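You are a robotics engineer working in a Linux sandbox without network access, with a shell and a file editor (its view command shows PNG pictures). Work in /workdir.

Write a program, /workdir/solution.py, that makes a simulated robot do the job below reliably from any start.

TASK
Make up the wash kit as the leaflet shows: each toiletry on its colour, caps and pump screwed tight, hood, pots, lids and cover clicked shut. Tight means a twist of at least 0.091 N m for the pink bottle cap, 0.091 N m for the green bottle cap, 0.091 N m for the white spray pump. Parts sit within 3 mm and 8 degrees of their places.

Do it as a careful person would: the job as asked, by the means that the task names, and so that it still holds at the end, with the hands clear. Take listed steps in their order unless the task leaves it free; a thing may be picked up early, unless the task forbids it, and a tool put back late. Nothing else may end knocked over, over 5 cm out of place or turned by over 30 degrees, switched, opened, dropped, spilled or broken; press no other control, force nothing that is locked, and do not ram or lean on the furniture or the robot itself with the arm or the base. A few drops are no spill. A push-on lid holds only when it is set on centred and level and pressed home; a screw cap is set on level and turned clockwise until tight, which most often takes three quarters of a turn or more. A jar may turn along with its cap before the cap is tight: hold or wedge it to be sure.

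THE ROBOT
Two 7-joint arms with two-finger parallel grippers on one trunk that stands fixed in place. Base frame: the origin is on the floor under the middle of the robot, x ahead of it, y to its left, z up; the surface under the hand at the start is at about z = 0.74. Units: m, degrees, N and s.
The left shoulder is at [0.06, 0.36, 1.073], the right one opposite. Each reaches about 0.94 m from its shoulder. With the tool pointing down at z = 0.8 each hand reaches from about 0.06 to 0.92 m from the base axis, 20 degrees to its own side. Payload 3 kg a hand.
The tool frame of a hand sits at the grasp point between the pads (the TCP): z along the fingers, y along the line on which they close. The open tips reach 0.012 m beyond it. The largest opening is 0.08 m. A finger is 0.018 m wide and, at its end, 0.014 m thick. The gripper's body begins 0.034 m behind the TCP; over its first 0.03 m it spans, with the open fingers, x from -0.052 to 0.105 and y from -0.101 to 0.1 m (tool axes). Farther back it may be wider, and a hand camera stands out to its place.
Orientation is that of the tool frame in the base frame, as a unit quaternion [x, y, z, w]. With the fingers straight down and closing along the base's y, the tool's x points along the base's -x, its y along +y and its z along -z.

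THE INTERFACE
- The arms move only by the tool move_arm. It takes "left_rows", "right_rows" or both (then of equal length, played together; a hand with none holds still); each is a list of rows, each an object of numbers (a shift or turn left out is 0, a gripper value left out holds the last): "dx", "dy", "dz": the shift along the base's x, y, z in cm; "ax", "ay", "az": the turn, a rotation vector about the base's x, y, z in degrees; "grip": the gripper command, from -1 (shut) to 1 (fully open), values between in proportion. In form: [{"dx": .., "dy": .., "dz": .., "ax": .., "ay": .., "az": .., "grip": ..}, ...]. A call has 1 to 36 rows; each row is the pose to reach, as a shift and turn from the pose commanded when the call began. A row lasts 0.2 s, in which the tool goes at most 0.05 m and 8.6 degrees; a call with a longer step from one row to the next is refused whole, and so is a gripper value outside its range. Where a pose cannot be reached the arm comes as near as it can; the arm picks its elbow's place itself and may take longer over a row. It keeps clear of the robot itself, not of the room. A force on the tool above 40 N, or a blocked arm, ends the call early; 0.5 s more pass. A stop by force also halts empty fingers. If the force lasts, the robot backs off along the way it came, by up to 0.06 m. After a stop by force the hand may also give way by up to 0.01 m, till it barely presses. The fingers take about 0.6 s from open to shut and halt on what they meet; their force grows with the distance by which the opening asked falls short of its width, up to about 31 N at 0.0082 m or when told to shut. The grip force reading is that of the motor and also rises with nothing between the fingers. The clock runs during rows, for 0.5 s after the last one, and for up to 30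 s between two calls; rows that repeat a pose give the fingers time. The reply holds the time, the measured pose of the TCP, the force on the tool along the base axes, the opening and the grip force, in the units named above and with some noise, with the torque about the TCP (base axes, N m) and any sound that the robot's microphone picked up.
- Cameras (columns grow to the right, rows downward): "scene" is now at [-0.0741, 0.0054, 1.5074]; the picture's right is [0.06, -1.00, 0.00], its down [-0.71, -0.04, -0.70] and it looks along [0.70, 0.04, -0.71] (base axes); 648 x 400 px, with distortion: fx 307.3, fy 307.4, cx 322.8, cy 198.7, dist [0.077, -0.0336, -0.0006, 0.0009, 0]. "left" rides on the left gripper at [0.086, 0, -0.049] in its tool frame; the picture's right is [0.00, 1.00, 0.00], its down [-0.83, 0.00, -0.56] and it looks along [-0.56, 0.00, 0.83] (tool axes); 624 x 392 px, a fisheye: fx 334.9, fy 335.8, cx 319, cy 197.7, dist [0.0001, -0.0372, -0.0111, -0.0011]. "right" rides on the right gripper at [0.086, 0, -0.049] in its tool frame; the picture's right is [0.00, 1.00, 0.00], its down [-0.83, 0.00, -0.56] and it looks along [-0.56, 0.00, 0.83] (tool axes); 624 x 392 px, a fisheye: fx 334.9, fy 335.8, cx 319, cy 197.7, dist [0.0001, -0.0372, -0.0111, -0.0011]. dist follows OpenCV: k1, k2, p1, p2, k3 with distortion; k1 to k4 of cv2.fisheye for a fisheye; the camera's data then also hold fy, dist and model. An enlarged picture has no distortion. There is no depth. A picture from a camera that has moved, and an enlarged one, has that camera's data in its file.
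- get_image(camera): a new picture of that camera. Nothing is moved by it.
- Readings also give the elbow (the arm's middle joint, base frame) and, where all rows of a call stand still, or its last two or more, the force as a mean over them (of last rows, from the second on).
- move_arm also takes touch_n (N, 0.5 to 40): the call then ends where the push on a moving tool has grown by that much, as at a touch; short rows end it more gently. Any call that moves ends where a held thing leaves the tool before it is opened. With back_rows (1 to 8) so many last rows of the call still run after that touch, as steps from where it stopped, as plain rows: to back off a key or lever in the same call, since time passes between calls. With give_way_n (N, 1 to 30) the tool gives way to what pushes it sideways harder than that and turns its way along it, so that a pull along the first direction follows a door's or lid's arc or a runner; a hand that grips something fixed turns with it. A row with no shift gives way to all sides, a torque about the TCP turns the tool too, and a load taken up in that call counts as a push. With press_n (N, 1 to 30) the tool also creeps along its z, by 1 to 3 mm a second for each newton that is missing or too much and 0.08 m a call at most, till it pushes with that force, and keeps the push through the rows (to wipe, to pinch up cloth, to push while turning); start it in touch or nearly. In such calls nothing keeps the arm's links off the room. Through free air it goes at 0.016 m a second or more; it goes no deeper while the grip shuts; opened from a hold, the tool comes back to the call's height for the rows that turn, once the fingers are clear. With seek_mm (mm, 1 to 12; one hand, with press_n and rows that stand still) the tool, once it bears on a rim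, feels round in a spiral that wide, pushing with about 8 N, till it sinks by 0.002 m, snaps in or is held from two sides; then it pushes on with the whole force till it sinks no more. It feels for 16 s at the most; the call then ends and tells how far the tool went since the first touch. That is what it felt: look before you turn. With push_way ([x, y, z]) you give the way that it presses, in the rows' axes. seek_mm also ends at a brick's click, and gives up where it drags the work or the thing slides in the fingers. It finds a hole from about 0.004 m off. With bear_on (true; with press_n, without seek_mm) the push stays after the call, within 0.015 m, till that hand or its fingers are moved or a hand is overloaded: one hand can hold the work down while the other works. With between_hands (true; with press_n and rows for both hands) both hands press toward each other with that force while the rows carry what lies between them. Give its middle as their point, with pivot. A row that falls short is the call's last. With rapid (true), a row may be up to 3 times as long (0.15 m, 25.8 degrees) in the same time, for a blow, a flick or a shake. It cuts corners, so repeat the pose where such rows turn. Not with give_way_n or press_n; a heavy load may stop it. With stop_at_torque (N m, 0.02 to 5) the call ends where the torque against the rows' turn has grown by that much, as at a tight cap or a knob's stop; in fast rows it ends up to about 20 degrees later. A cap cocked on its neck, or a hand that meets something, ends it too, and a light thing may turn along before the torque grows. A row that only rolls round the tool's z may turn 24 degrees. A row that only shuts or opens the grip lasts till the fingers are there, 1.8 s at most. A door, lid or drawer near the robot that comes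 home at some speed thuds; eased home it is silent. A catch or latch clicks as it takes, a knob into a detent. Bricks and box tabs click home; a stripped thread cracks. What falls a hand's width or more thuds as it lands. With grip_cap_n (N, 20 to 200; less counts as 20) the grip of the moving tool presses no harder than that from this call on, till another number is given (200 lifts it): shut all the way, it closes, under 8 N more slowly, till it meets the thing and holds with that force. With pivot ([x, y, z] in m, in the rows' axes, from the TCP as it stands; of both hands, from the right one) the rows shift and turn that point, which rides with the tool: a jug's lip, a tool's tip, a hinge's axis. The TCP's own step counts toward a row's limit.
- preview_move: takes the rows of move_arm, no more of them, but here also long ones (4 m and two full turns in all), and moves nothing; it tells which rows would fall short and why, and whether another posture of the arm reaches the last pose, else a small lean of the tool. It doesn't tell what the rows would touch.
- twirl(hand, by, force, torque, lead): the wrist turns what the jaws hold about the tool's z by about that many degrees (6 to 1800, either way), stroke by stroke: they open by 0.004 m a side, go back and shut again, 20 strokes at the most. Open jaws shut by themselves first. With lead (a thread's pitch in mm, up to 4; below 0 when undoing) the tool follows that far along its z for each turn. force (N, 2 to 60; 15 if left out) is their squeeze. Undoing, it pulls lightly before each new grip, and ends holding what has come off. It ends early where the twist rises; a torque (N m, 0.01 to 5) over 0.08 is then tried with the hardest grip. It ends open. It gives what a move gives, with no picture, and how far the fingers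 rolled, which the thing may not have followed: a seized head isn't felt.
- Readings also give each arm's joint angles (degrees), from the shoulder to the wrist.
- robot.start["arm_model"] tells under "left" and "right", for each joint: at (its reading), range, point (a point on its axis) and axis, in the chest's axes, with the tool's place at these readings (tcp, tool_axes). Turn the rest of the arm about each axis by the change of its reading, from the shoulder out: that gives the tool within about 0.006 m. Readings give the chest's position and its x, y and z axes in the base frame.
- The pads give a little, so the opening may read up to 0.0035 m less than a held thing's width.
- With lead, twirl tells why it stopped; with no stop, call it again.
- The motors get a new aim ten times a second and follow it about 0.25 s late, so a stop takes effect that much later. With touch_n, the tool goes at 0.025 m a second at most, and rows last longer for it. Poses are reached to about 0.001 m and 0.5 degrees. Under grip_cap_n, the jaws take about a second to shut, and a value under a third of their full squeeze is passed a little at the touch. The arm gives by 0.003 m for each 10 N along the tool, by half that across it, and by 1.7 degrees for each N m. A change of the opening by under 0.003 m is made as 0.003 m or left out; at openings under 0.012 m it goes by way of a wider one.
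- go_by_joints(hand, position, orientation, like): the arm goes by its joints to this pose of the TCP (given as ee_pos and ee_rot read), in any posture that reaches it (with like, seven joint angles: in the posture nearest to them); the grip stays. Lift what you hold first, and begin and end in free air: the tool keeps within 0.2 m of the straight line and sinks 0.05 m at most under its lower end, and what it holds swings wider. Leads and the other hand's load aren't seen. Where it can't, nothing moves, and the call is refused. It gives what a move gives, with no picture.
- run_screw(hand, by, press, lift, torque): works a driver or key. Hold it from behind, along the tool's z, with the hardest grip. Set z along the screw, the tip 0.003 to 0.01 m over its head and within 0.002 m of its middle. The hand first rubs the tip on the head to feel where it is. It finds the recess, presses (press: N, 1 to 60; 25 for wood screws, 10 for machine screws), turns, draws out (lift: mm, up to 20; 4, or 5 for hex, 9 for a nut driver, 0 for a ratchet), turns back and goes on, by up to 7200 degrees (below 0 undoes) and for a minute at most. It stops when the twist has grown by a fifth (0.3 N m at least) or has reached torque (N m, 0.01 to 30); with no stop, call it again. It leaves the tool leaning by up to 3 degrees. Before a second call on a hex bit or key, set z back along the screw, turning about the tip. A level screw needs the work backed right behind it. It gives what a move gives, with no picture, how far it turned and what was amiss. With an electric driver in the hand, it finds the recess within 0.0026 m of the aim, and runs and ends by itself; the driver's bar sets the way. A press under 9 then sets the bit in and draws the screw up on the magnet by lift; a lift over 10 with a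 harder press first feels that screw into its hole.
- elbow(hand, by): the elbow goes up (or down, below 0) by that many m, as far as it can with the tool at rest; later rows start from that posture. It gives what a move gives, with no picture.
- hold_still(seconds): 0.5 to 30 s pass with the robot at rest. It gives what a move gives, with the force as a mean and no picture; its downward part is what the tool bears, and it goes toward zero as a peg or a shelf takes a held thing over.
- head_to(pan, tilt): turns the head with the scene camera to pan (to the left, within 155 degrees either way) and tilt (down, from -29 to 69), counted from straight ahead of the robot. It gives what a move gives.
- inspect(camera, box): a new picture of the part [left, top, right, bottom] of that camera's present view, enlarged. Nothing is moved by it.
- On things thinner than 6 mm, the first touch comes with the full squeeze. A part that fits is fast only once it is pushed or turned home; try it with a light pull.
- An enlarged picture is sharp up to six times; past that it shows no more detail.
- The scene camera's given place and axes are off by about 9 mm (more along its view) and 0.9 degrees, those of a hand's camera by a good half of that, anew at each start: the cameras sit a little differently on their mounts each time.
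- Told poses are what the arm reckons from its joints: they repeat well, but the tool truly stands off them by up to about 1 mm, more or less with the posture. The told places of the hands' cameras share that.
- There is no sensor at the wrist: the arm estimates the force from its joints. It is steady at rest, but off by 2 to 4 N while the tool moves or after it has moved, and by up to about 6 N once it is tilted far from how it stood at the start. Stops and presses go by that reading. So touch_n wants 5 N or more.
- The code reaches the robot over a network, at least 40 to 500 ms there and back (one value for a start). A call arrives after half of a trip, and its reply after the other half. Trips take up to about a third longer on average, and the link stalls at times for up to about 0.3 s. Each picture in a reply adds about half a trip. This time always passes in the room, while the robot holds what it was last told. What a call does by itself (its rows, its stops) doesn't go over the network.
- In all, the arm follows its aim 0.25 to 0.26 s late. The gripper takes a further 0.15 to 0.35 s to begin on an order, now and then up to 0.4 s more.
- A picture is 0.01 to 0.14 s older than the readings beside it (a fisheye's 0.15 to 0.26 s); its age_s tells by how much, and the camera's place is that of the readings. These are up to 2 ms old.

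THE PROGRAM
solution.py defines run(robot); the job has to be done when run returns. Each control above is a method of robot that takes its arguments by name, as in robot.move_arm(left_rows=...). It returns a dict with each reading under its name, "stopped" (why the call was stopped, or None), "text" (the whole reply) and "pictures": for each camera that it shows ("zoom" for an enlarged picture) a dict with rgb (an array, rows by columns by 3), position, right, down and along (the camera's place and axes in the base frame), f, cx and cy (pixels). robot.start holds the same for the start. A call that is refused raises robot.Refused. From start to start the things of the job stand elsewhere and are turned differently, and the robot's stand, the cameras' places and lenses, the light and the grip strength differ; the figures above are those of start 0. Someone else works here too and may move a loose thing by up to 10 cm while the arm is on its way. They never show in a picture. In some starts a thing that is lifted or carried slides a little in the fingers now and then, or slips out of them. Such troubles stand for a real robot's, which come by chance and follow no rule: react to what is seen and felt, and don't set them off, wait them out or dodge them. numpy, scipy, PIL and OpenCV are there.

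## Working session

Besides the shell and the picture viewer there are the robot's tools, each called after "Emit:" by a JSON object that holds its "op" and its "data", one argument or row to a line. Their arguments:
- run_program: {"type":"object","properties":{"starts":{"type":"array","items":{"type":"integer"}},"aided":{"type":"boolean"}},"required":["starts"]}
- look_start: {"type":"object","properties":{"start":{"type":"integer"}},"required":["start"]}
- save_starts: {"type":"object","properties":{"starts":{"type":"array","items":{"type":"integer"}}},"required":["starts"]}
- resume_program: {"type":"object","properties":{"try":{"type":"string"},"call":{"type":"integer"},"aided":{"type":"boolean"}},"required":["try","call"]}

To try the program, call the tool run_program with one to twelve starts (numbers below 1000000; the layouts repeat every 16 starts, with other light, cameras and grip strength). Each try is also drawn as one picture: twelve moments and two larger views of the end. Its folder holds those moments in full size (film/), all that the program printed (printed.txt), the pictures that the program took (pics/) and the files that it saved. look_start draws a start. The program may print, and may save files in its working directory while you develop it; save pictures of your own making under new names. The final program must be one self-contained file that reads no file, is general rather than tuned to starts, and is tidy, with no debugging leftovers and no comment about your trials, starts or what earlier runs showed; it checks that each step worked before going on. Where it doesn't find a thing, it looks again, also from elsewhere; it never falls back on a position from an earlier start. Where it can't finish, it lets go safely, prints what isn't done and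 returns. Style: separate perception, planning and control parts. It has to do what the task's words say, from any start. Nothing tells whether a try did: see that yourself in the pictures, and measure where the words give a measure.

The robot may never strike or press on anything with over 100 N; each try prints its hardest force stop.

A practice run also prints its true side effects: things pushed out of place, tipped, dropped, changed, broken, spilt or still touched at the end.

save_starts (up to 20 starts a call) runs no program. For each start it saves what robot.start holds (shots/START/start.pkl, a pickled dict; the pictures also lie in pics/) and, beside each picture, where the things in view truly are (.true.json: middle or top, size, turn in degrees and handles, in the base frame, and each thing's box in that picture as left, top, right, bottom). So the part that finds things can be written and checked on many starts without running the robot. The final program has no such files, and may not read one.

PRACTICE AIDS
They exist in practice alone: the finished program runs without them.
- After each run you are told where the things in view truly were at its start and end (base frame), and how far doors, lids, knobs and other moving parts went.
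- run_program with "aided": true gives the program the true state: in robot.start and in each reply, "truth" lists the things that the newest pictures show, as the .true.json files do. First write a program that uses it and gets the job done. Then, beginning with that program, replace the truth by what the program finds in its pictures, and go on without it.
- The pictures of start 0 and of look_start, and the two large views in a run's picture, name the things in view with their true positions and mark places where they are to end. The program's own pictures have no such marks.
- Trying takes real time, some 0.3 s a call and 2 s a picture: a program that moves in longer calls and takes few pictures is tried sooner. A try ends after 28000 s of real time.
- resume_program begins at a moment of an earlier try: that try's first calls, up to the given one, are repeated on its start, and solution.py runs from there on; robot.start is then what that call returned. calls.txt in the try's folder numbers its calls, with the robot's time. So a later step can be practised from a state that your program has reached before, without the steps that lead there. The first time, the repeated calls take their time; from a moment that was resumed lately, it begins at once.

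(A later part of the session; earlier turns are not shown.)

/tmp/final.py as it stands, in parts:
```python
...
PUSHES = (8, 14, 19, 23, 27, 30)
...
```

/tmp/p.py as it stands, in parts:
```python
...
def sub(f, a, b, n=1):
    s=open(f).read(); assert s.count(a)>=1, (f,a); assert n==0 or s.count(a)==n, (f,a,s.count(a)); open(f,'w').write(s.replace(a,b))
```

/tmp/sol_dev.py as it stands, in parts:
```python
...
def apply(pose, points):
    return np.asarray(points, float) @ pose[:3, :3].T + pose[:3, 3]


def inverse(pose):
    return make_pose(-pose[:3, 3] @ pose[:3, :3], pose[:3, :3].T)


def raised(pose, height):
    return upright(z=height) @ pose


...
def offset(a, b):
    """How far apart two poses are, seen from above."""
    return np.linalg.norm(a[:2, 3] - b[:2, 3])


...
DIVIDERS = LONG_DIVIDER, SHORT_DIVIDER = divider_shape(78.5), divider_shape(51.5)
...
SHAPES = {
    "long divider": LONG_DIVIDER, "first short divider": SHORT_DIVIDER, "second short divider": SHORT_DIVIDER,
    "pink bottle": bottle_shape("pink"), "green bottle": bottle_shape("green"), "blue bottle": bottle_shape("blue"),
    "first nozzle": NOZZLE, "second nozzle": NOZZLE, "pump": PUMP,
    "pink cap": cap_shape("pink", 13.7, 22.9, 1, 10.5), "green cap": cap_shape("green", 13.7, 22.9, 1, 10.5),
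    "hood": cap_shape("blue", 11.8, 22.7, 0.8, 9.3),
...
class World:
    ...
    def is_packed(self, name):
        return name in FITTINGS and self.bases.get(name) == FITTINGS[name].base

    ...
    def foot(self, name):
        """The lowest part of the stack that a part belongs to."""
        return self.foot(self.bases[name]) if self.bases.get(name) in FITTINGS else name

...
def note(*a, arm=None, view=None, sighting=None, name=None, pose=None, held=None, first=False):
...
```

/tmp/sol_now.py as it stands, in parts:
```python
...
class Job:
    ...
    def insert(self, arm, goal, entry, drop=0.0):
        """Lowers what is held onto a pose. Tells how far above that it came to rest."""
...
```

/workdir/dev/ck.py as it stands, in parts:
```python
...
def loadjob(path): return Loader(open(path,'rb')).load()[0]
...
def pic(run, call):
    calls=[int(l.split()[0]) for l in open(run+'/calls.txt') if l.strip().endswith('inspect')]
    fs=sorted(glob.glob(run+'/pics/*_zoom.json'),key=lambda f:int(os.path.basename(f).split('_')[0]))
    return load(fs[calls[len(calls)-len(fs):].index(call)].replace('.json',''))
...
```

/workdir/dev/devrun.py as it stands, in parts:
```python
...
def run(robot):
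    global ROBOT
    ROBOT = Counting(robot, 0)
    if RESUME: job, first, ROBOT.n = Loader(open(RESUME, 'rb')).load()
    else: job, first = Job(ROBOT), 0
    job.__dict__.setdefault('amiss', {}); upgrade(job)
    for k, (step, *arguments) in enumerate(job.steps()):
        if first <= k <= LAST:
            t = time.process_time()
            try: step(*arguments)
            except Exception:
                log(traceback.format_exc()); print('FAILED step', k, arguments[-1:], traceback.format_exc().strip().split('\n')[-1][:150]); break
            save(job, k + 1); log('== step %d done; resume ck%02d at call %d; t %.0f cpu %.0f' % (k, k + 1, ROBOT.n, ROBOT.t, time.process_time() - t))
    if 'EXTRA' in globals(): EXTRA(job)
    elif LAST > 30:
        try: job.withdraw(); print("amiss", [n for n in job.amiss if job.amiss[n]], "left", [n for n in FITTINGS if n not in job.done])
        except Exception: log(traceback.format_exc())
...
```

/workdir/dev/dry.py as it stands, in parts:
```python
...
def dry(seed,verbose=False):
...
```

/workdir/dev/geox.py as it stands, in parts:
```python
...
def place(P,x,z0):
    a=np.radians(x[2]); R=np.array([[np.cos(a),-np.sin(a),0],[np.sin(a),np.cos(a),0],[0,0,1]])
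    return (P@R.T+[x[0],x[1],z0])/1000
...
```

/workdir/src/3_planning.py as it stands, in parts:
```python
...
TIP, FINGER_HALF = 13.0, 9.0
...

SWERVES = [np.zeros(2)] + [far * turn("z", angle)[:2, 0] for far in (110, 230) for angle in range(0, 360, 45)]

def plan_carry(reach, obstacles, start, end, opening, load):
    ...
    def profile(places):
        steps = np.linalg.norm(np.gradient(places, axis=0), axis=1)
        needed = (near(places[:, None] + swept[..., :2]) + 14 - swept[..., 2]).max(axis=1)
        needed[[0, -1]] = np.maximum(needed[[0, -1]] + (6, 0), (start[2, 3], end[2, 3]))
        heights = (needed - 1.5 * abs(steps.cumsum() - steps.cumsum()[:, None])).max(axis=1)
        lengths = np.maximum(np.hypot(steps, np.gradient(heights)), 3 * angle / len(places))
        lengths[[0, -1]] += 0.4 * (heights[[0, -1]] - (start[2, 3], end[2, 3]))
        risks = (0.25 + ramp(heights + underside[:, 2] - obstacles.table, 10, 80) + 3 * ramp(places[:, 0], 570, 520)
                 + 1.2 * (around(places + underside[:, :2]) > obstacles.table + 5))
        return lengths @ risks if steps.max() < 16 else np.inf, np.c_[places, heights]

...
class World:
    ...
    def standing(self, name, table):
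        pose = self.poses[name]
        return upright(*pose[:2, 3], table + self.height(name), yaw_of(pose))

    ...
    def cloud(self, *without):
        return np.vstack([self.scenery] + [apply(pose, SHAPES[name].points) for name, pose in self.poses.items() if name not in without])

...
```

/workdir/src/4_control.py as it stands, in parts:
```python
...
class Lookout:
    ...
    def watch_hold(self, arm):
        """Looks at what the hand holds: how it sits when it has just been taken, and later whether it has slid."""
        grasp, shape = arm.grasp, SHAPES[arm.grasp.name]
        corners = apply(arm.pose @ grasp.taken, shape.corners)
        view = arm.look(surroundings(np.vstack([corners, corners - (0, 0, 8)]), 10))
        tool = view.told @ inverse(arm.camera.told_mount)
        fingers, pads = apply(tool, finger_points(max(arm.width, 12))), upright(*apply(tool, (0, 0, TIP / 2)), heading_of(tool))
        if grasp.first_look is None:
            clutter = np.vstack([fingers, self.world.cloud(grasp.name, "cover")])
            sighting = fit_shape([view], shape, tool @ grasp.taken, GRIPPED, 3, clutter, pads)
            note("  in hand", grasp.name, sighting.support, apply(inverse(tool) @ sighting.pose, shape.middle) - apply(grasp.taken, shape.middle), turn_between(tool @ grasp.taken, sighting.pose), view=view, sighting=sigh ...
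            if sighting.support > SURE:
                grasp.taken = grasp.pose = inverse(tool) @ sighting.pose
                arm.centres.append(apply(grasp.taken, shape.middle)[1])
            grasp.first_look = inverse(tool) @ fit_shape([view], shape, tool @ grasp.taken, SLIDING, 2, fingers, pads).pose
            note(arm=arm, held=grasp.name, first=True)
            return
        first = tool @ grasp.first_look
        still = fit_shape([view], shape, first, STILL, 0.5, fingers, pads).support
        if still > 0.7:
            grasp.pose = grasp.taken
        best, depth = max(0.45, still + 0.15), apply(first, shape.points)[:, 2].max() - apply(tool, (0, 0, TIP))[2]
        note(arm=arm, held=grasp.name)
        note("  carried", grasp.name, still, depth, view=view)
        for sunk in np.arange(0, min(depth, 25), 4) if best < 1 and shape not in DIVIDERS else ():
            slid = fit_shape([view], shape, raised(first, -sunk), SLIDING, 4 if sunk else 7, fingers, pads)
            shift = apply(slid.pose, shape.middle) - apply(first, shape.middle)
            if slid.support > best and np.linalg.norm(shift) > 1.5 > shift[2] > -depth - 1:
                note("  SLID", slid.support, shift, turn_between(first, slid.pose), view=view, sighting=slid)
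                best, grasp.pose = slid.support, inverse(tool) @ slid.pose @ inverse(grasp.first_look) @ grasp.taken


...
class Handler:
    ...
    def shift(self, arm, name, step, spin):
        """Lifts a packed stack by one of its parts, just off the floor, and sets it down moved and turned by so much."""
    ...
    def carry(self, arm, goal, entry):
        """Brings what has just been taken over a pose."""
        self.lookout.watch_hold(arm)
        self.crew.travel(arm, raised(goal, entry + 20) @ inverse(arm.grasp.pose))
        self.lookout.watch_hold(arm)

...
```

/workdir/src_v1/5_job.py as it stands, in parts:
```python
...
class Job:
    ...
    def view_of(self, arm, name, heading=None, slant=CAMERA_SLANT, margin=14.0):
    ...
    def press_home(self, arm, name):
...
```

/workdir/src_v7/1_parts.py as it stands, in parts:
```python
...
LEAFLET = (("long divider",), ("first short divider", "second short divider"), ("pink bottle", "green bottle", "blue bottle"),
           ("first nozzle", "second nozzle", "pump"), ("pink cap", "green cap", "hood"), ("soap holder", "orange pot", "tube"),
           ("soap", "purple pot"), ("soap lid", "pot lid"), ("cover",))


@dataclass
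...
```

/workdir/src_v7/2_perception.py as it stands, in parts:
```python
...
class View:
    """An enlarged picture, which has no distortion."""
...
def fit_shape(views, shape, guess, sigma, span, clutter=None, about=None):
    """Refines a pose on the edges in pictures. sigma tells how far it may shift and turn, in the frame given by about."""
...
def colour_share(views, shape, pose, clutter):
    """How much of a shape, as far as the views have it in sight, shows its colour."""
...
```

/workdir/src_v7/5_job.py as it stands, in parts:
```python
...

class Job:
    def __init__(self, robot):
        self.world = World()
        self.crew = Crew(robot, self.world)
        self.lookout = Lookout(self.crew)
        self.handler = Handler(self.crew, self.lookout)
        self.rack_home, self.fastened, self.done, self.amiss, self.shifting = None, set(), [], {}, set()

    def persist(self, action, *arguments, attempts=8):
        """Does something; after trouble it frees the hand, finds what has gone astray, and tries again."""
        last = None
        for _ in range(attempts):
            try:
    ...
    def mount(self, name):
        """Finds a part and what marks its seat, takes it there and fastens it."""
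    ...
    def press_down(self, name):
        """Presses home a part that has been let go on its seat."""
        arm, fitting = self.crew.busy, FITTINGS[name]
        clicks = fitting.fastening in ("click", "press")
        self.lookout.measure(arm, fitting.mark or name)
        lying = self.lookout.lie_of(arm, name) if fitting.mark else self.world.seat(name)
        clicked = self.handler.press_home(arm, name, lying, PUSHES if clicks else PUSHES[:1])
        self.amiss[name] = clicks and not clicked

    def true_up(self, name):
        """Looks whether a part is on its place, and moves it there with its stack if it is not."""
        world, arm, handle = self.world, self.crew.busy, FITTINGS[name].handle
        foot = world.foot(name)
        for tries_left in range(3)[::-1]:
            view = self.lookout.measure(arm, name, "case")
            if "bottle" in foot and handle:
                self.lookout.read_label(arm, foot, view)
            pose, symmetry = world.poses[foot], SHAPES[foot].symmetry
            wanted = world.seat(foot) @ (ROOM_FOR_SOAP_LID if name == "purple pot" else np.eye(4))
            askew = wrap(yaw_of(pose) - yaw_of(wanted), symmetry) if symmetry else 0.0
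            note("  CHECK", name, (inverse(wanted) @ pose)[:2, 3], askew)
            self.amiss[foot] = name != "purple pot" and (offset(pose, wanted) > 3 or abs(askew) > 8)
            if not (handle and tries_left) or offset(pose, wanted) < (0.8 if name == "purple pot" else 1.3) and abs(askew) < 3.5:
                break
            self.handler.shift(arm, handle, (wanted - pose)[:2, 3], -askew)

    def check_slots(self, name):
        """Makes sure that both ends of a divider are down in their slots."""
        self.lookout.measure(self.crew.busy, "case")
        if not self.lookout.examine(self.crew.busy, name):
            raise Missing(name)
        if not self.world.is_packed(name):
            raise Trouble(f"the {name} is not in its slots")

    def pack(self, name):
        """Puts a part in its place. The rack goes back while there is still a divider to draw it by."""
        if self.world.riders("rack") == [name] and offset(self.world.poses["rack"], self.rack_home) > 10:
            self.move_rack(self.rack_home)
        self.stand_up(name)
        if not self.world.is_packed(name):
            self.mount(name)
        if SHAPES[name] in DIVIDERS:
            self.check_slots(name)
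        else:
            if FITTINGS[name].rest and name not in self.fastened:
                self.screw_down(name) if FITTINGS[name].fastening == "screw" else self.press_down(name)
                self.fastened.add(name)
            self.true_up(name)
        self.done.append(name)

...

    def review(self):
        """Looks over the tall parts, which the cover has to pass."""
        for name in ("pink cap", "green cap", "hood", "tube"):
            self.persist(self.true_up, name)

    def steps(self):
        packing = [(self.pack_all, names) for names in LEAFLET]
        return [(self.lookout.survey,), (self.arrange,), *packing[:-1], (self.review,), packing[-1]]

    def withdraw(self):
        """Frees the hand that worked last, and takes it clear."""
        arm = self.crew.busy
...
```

```bash
cd /workdir; python3 - <<'E'
import sys; sys.path.insert(0,'dev')
from p import sub
f='src/4_control.py'
sub(f,'''        best, depth = max(0.45, still + 0.15), apply(first, shape.points)[:, 2].max() - apply(tool, (0, 0, TIP))[2]
        note(arm=arm, held=grasp.name)
        note("  carried", grasp.name, still, depth, view=view)
        for sunk in np.arange(0, min(depth, 25), 4) if best < 1 and shape not in DIVIDERS else ():
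''','''        best, least = max(0.45, still + 0.15), 7 if shape in DIVIDERS else 1.5
        note(arm=arm, held=grasp.name)
        note("  carried", grasp.name, still, view=view)
        for sunk in np.arange(0, SLIDE, 4) if best < 1 else ():
''')
sub(f,"if slid.support > best and np.linalg.norm(shift) > 1.5 > shift[2] > -depth - 1:","if slid.support > best and np.linalg.norm(shift) > least and shift[2] < 1.5:")
sub(f,"np.vstack([corners, corners - (0, 0, 8)])","np.vstack([corners, corners - (0, 0, SLIDE / 2)])")
sub(f,"raised(goal, entry + 20) @ inverse(arm.grasp.pose)","raised(goal, entry + SLIDE + 2) @ inverse(arm.grasp.pose)")
f='src/3_planning.py'
sub(f,"swept[..., :2]) + 14 - swept","swept[..., :2]) + SLIDE + 5 - swept")
sub(f,"SWERVES = [np.zeros(2)]","SLIDE = 22.0  # how far a load may slide down in the fingers and still be held\nSWERVES = [np.zeros(2)]")
E
cat > /tmp/t.py <<'E'
import sys; sys.path.insert(0,'/workdir/dev')
from ck import *
for run in sorted(glob.glob('runs/057_start1*'))+sorted(glob.glob('runs/056_*')):
    if not os.path.exists(run+'/ck12.pkl'): continue
    job=loadjob(run+'/ck12.pkl'); w=job.world; arm=job.crew.busy
    c=[int(l.split()[0]) for l in open(run+'/calls.txt') if l.strip().endswith('inspect')][-1]
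    v=View(pic(run,c),arm.camera); out=[]
    for name in ("pink cap","green cap","hood","tube","soap lid","pot lid"):
        shape=SHAPES[name]; clutter=w.cloud('cover',name)
        s=fit_shape([v],shape,w.poses[name],standing(shape,2),3,clutter)
        out.append('%s %.2f %.1f %.2f'%(name,s.support,offset(s.pose,w.poses[name]),colour_share([v],shape,w.poses[name],clutter)))
    print(run[-3:],' | '.join(out))
E
python3 /tmp/t.py; grep -n "def colour_share" -A14 src/2_perception.py; grep -n "^class World" -A150 src/2_perception.py src/3_planning.py | cut -d- -f2- | cut -c1-175
```

```text
112 pink cap 0.60 0.2 0.58 | green cap 0.17 0.1 0.17 | hood 1.00 0.2 0.74 | tube 0.63 0.2 0.10 | soap lid 0.41 1.4 0.09 | pot lid 0.71 0.6 0.67
113 pink cap 0.62 0.3 0.60 | green cap 0.22 0.5 0.24 | hood 1.00 0.3 0.73 | tube 0.72 0.1 0.23 | soap lid 0.65 1.5 0.18 | pot lid 0.68 0.3 0.65
114 pink cap 0.66 0.0 0.61 | green cap 0.20 0.2 0.17 | hood 1.00 0.2 0.75 | tube 0.74 0.1 0.26 | soap lid 0.61 1.2 0.19 | pot lid 0.67 0.6 0.67
115 pink cap 0.62 0.3 0.55 | green cap 0.19 0.3 0.17 | hood 1.00 0.1 0.73 | tube 0.45 0.2 0.08 | soap lid 0.12 1.7 0.05 | pot lid 0.67 0.5 0.61
116 pink cap 0.63 0.3 0.59 | green cap 0.21 0.3 0.20 | hood 1.00 0.2 0.74 | tube 0.69 0.2 0.21 | soap lid 0.63 1.5 0.17 | pot lid 0.69 0.7 0.65
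117 pink cap 0.61 0.1 0.56 | green cap 0.16 0.3 0.12 | hood 1.00 0.2 0.69 | tube 0.52 0.1 0.08 | soap lid 0.50 1.5 0.12 | pot lid 0.66 0.3 0.62
118 pink cap 0.61 0.1 0.52 | green cap 0.08 0.3 0.05 | hood 0.99 0.2 0.65 | tube 0.72 0.3 0.23 | soap lid 0.48 1.6 0.15 | pot lid 0.67 0.5 0.64
119 pink cap 0.60 0.7 0.56 | green cap 0.23 0.4 0.21 | hood 1.00 0.2 0.75 | tube 0.70 0.2 0.16 | soap lid 0.26 1.5 0.07 | pot lid 0.67 2.6 0.65
121 pink cap 0.59 0.3 0.54 | green cap 0.18 0.3 0.16 | hood 1.00 0.1 0.69 | tube 0.53 0.1 0.04 | soap lid 0.26 1.5 0.14 | pot lid 0.67 0.6 0.64
122 pink cap 0.76 0.3 0.78 | green cap 0.15 0.5 0.15 | hood 0.80 0.3 0.79 | tube 0.72 0.3 0.17 | soap lid 0.31 1.1 0.11 | pot lid 0.72 0.3 0.68
123 pink cap 0.60 0.4 0.56 | green cap 0.13 0.3 0.10 | hood 1.00 0.1 0.70 | tube 0.50 0.3 0.08 | soap lid 0.21 1.9 0.07 | pot lid 0.67 0.4 0.65
102 pink cap 0.61 0.1 0.58 | green cap 0.21 1.7 0.26 | hood 1.00 0.1 0.76 | tube 0.68 0.1 0.13 | soap lid 0.32 1.6 0.09 | pot lid 0.76 0.6 0.67
104 pink cap 0.78 0.3 0.80 | green cap 0.10 1.6 0.07 | hood 0.81 0.4 0.74 | tube 0.74 0.0 0.26 | soap lid 0.60 1.2 0.21 | pot lid 0.69 0.4 0.66
110 pink cap 0.61 0.2 0.58 | green cap 0.18 0.2 0.13 | hood 1.00 0.3 0.69 | tube 0.62 0.5 0.12 | soap lid 0.32 1.7 0.10 | pot lid 0.67 0.5 0.65
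269:def colour_share(views, shape, pose, clutter):
270-    """How much of a shape, as far as the views have it in sight, shows its colour."""
271-    points, likes = apply(pose, surface(shape.pieces, shape.radius / 8)), []
272-    for view in views:
273-        pixels = view.project(points)
274-        seen = view.holds(pixels) & ~view.hidden(points, clutter)
275-        likes += [*likeness(view.sample(pixels[None]), shape.colour)[0, seen]]
276-    return (sum(likes) + 3) / (len(likes) + 3)
277-
278-
279-def is_plausible(views, shape, pose, clutter):
280-    """Much that is dark looks like the tube, so its white cap has to show too."""
281-    def screens():
282-        return np.vstack([apply(pose, surface(TUBE.pieces, 2))] + ([] if clutter is None else [clutter]))
283-
src/3_planning.py:612:class World:
613-    """Where the things are, and which sits on which."""
614-
615-    def __init__(self):
616-        self.poses, self.bases, self.scenery = {}, {}, np.zeros((0, 3))
617-
618-    def is_packed(self, name):
619-        return name in FITTINGS and self.bases.get(name) == FITTINGS[name].base
620-
621-    def has_fallen(self, name):
622-        return self.bases.get(name) == FALLEN
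623-
624-    def is_lying(self, name):
625-        return self.has_fallen(name) and tilt_of(self.poses[name]) > (25 if SHAPES[name] in DIVIDERS else 12)
626-
627-    def loose(self):
628-        """The parts that stand on the table by themselves."""
629-        return [name for name in FITTINGS if not self.bases.get(name)]
630-
631-    def free_standing(self):
632-        """The things that can be moved by themselves; a board shows by a part on it."""
633-        return ["case", *self.loose(), *(part for board in BOARDS for part in self.riders(board)[-1:])]
634-
635-    def foot(self, name):
636-        """The lowest part of the stack that a part belongs to."""
637-        return self.foot(self.bases[name]) if self.bases.get(name) in FITTINGS else name
638-
639-    def riders(self, name):
640-        return [rider for part, base in self.bases.items() if base == name for rider in (part, *self.riders(part))]
641-
642-    def stack(self, name):
643-        return [self.foot(name), *self.riders(self.foot(name))]
644-
645-    def put(self, name, pose):
646-        """Moves a thing, with all that is fixed to it or sits on it. The soap does not turn its holder with it."""
647-        if name == "soap" and self.is_packed(name):
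648-            pose = upright(*pose[:3, 3], yaw_of(self.poses[name]))
649-        change = pose @ inverse(self.poses.setdefault(name, pose))
650-        for part in self.stack(name):
651-            self.poses[part] = righted(change @ self.poses[part])
652-
653-    def height(self, name):
654-        """How far above the table a thing stands."""
655-        if self.is_packed(name):
656-            return self.height(self.bases[name]) + FITTINGS[name].seat[2, 3]
657-        return BOARDS[self.bases[name]][name][2, 3] if self.bases.get(name) in BOARDS else 0.0
658-
659-    def standing(self, name, table):
660-        pose = self.poses[name]
661-        return upright(*pose[:2, 3], table + self.height(name), yaw_of(pose))
662-
663-    def seat(self, name):
664-        """Where a part belongs, as its base stands now."""
665-        base = FITTINGS[name].base
666-        yaw = yaw_of(self.poses[base if SHAPES[base].period else "case"])
667-        if base != "case" and SHAPES[base].period:
668-            yaw = yaw_of(self.poses["case"]) + wrap(yaw - yaw_of(self.poses["case"]), SHAPES[base].period)
669-        return upright(*self.poses[base][:3, 3], yaw) @ FITTINGS[name].seat
670-
671-    def aim(self, name):
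672-        """Where a part is let down. The soap lid has to pass its cell's rim too, so it goes halfway to that cell's middle."""
673-        seat = self.seat(name)
674-        if name != "soap lid":
675-            return seat
676-        cell = self.seat("soap holder")
677-        return upright(*(seat + cell)[:2, 3] / 2, seat[2, 3], yaw_of(seat + cell))
678-
679-    def is_seat(self, name, pose):
680-        """Whether a part that is seen in a pose is in its place, if not yet fastened."""
681-        fitting, shape = FITTINGS[name], SHAPES[name]
682-        if tilt_of(pose) > 12 or fitting.base != "case" and not self.is_packed(fitting.base):
683-            return False
684-        error = inverse(self.seat(name)) @ pose
685-        if shape in DIVIDERS:
686-            return abs(apply(error, np.outer(shape.box[0, :2], (1, 0, 0)))[:, 1:]).max() < 2.8
687-        askew = wrap(yaw_of(error), shape.period) if shape.period and shape is not TUBE else 0
688-        return np.linalg.norm(error[:2, 3]) < 6 and abs(askew) < 12 and error[2, 3] < fitting.rest + 6
689-
690-    def is_askew_on_seat(self, name):
691-        middle = upright(*SHAPES[name].middle)
692-        return tilt_of(self.poses[name]) < 45 and distance(self.poses[name] @ middle, self.seat(name) @ middle) < 22
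693-
694-    def place_of(self, name, pose, table):
695-        """The pose and base that go with a part that is seen after a fall."""
696-        fitting, shape = FITTINGS[name], SHAPES[name]
697-        if self.is_seat(name, pose):
698-            return (righted(pose) if fitting.base == "case" and not fitting.rest else self.seat(name)), fitting.base
699-        if tilt_of(pose) < 6 and pose[2, 3] - table < 2.5:
700-            return righted(pose, shape.middle[2]) @ upright(yaw=180 * (shape is TUBE and yaw_of(pose) > 0)), None
701-        return levelled(shape, pose), FALLEN
702-
703-    def gap_to_case(self, name):
704-        return floor_gap(footprint(SHAPES[name], self.poses[name]), footprint(CASE, self.poses["case"]))
705-
706-    def is_taken(self, name, pose):
707-        """Whether most of a part, in a pose, would lie within another one, along the cover's rim or behind the leaflet's foot."""
708-        points = apply(pose, SHAPES[name].points)
709-        x, y, _ = points.mean(axis=0)
710-        return self.scenery[abs(self.scenery[:, 1] - y) < 15, 0].min(initial=np.inf) < x or any(
711-            np.median(box_gaps(apply(inverse(self.poses[other]), points), SHAPES[other].box)) < (8 if other == "cover" else 2)
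712-            for other in FITTINGS if other in self.poses and other != name)
713-
714-    def cloud(self, *without):
715-        return np.vstack([self.scenery] + [apply(pose, SHAPES[name].points) for name, pose in self.poses.items() if name not in without])
716-
717-    def footprints(self, *without):
718-        return {name: footprint(SHAPES[name], pose) for name, pose in self.poses.items() if name not in without}
719-
720-
```

```bash
cd /workdir; python3 - <<'E'
import sys; sys.path.insert(0,'dev')
from p import sub
f='src/5_job.py'
sub(f,'''        if not self.world.is_packed(name):
            self.mount(name)
''','''        if not self.world.is_packed(name):
            for tall in TALL_PARTS if name == "cover" else ():
                self.true_up(tall)
            self.mount(name)
''')
sub(f,'''        """Puts a part in its place. The rack goes back while there is still a divider to draw it by."""
''','''        """Puts a part in its place. The rack goes back while there is still a divider to draw it by,
        and the tall parts are looked over before the cover has to pass them."""
''')
sub(f,'''    def review(self):
        """Looks over the tall parts, which the cover has to pass."""
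        for name in ("pink cap", "green cap", "hood", "tube"):
            self.persist(self.true_up, name)

    def steps(self):
        packing = [(self.pack_all, names) for names in LEAFLET]
        return [(self.lookout.survey,), (self.arrange,), *packing[:-1], (self.review,), packing[-1]]
''','''    def review(self):
        """Looks through the cover whether the tall parts in the corners still stand."""
        world, view = self.world, self.lookout.view_of(self.crew.busy, ["cover", "case"])
        for name in ("pink cap", "hood", "tube"):
            sighting = fit_shape([view], SHAPES[name], world.poses[name], standing(SHAPES[name], 2), 3, world.cloud("cover", name))
            note("  review", name, sighting.support)
            self.amiss[world.foot(name)] |= sighting.support < 0.25

    def steps(self):
        return [(self.lookout.survey,), (self.arrange,), *((self.pack_all, names) for names in LEAFLET), (self.review,)]
''')
sub(f,'''        foot = world.foot(name)
        for tries_left''','''        foot = world.foot(name)
        self.amiss[foot] = True
        for tries_left''')
sub('src/1_parts.py','''("soap lid", "pot lid"), ("cover",))
''','''("soap lid", "pot lid"), ("cover",))
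TALL_PARTS = ("pink cap", "green cap", "hood", "tube")
''')
E
grep -n "review" dev/*.py | grep -v "^dev/final_" | head; timeout 570 dev/dry2.sh 0 12 2>&1 | tail -14 | cut -c1-200
```

```text
dev/devrun.py:32:            if name == 'preview_move' and any('fall short' in k for k in r): log('      preview #%d %s' % (self.n, ' '.join(r['text'].split())[:420]))
AttributeError: 'NoneType' object has no attribute 'scale'
3 FAIL [] AttributeError("'NoneType' object has no attribute 'scale'") 40s moved ['cover'] ['B cover']
Traceback (most recent call last):
AttributeError: 'NoneType' object has no attribute 'scale'
5 FAIL [] AttributeError("'NoneType' object has no attribute 'scale'") 43s moved ['pink bottle', 'green cap'] []
Traceback (most recent call last):
AttributeError: 'NoneType' object has no attribute 'scale'
7 FAIL [] AttributeError("'NoneType' object has no attribute 'scale'") 38s moved ['green bottle'] []
Traceback (most recent call last):
AttributeError: 'NoneType' object has no attribute 'scale'
9 FAIL [] AttributeError("'NoneType' object has no attribute 'scale'") 38s moved [] []
Traceback (most recent call last):
AttributeError: 'NoneType' object has no attribute 'scale'
11 FAIL [] AttributeError("'NoneType' object has no attribute 'scale'") 37s moved ['blue bottle'] ['B second short divider']
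```

```bash
cd /workdir; grep -A14 Traceback /tmp/d1.txt | head -18 | cut -c1-150; grep -n "true_up\|Lookout\.\|Job\." dev/dry.py | cut -c1-170; grep -n "amiss" src/5_job.py | cut -c1-170
```

```text
Traceback (most recent call last):
  File "/workdir/dev/dry.py", line 65, in dry
    for step,*a in job.steps()[1:]: step(*a)
                                    ~~~~^^^^
  File "/tmp/sol_dev.py", line 2663, in review
    sighting = fit_shape([view], SHAPES[name], world.poses[name], standing(SHAPES[name], 2), 3, world.cloud("cover", name))
  File "/tmp/sol_dev.py", line 585, in fit_shape
    fine = max(0.25, *(1.0 / view.scale(middle) for view in views))
  File "/tmp/sol_dev.py", line 585, in <genexpr>
    fine = max(0.25, *(1.0 / view.scale(middle) for view in views))
                             ^^^^^^^^^^
AttributeError: 'NoneType' object has no attribute 'scale'
1 FAIL [] AttributeError("'NoneType' object has no attribute 'scale'") 37s moved ['blue bottle'] []
Traceback (most recent call last):
  File "/workdir/dev/dry.py", line 65, in dry
    for step,*a in job.steps()[1:]: step(*a)
                                    ~~~~^^^^
  File "/tmp/sol_dev.py", line 2663, in review
51:S.Lookout.sight=lambda self,arm,view,name,*a: Sighting(self.world.poses[name],1.0)
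52:S.Lookout.read_label=S.Lookout.look_over=S.Lookout.watch_hold=lambda *a: None
53:S.Lookout.lie_of=lambda self,arm,name: self.world.seat(name)
57:S.Job.check_slots=lambda *a: None
11:        self.rack_home, self.fastened, self.done, self.amiss, self.shifting = None, set(), [], {}, set()
196:        self.amiss[name] = clicks and not clicked
202:        self.amiss[foot] = True
211:            self.amiss[foot] = name != "purple pot" and (offset(pose, wanted) > 3 or abs(askew) > 8)
262:            self.amiss[world.foot(name)] |= sighting.support < 0.25
284:    left = [name for name in FITTINGS if name not in job.done or job.amiss.get(name)]
```

```bash
cd /workdir; python3 - <<'E'
import sys; sys.path.insert(0,'dev')
from p import sub
f='src/5_job.py'
sub(f,'''class Job:
    def __init__(self, robot):''','''class Job:
    """fastened: the parts that need no more pressing; silent: those of them that were not heard to click;
    amiss: whether a part was last seen off its place; shifting: the parts that are being set aside."""

    def __init__(self, robot):''')
sub(f,'''        self.rack_home, self.fastened, self.done, self.amiss, self.shifting = None, set(), [], {}, set()
''','''        self.rack_home, self.done, self.amiss = None, [], {}
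        self.fastened, self.silent, self.shifting = set(), set(), set()
''')
sub(f,'''        clicked = self.handler.press_home(arm, name, lying, PUSHES if clicks else PUSHES[:1])
        self.amiss[name] = clicks and not clicked
''','''        if not self.handler.press_home(arm, name, lying, PUSHES if clicks else PUSHES[:1]) and clicks:
            self.silent.add(name)
''')
sub(f,"if name not in job.done or job.amiss.get(name)]","if name not in job.done or name in job.silent or job.amiss.get(name)]")
sub('dev/dry.py',"S.Job.check_slots=lambda","S.Job.review=S.Job.check_slots=lambda")
sub('dev/devrun.py',"job.__dict__.setdefault('amiss', {});","job.__dict__.setdefault('amiss', {}); job.__dict__.setdefault('silent', set());")
sub('dev/devrun.py','''"left", [n for''','''"silent", job.silent, "left", [n for''')
E
timeout 570 dev/dry2.sh 0 12 2>&1 | tail -14 | cut -c1-200; python3 dev/final.py && cp solution.py dev/final_c.py
```

```text
0 ok 41s moved [] []
2 ok 42s moved [] []
4 ok 43s moved ['orange pot'] []
6 ok 45s moved ['soap lid'] ['B soap lid']
8 ok 52s moved ['pink bottle', 'green bottle', 'cover', 'soap lid'] ['B soap lid', 'B soap lid']
10 ok 41s moved ['pink bottle'] []
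1 ok 40s moved ['blue bottle'] []
3 ok 43s moved ['cover'] ['B cover']
5 ok 46s moved ['pink bottle', 'green cap'] []
7 ok 39s moved ['green bottle'] []
9 ok 41s moved [] []
11 ok 40s moved ['blue bottle'] ['B second short divider']
2646 lines; longest 160
```

```bash
cd /workdir; cmp solution.py dev/final_c.py && echo "solution.py = final_c"
```

```text
solution.py = final_c
```

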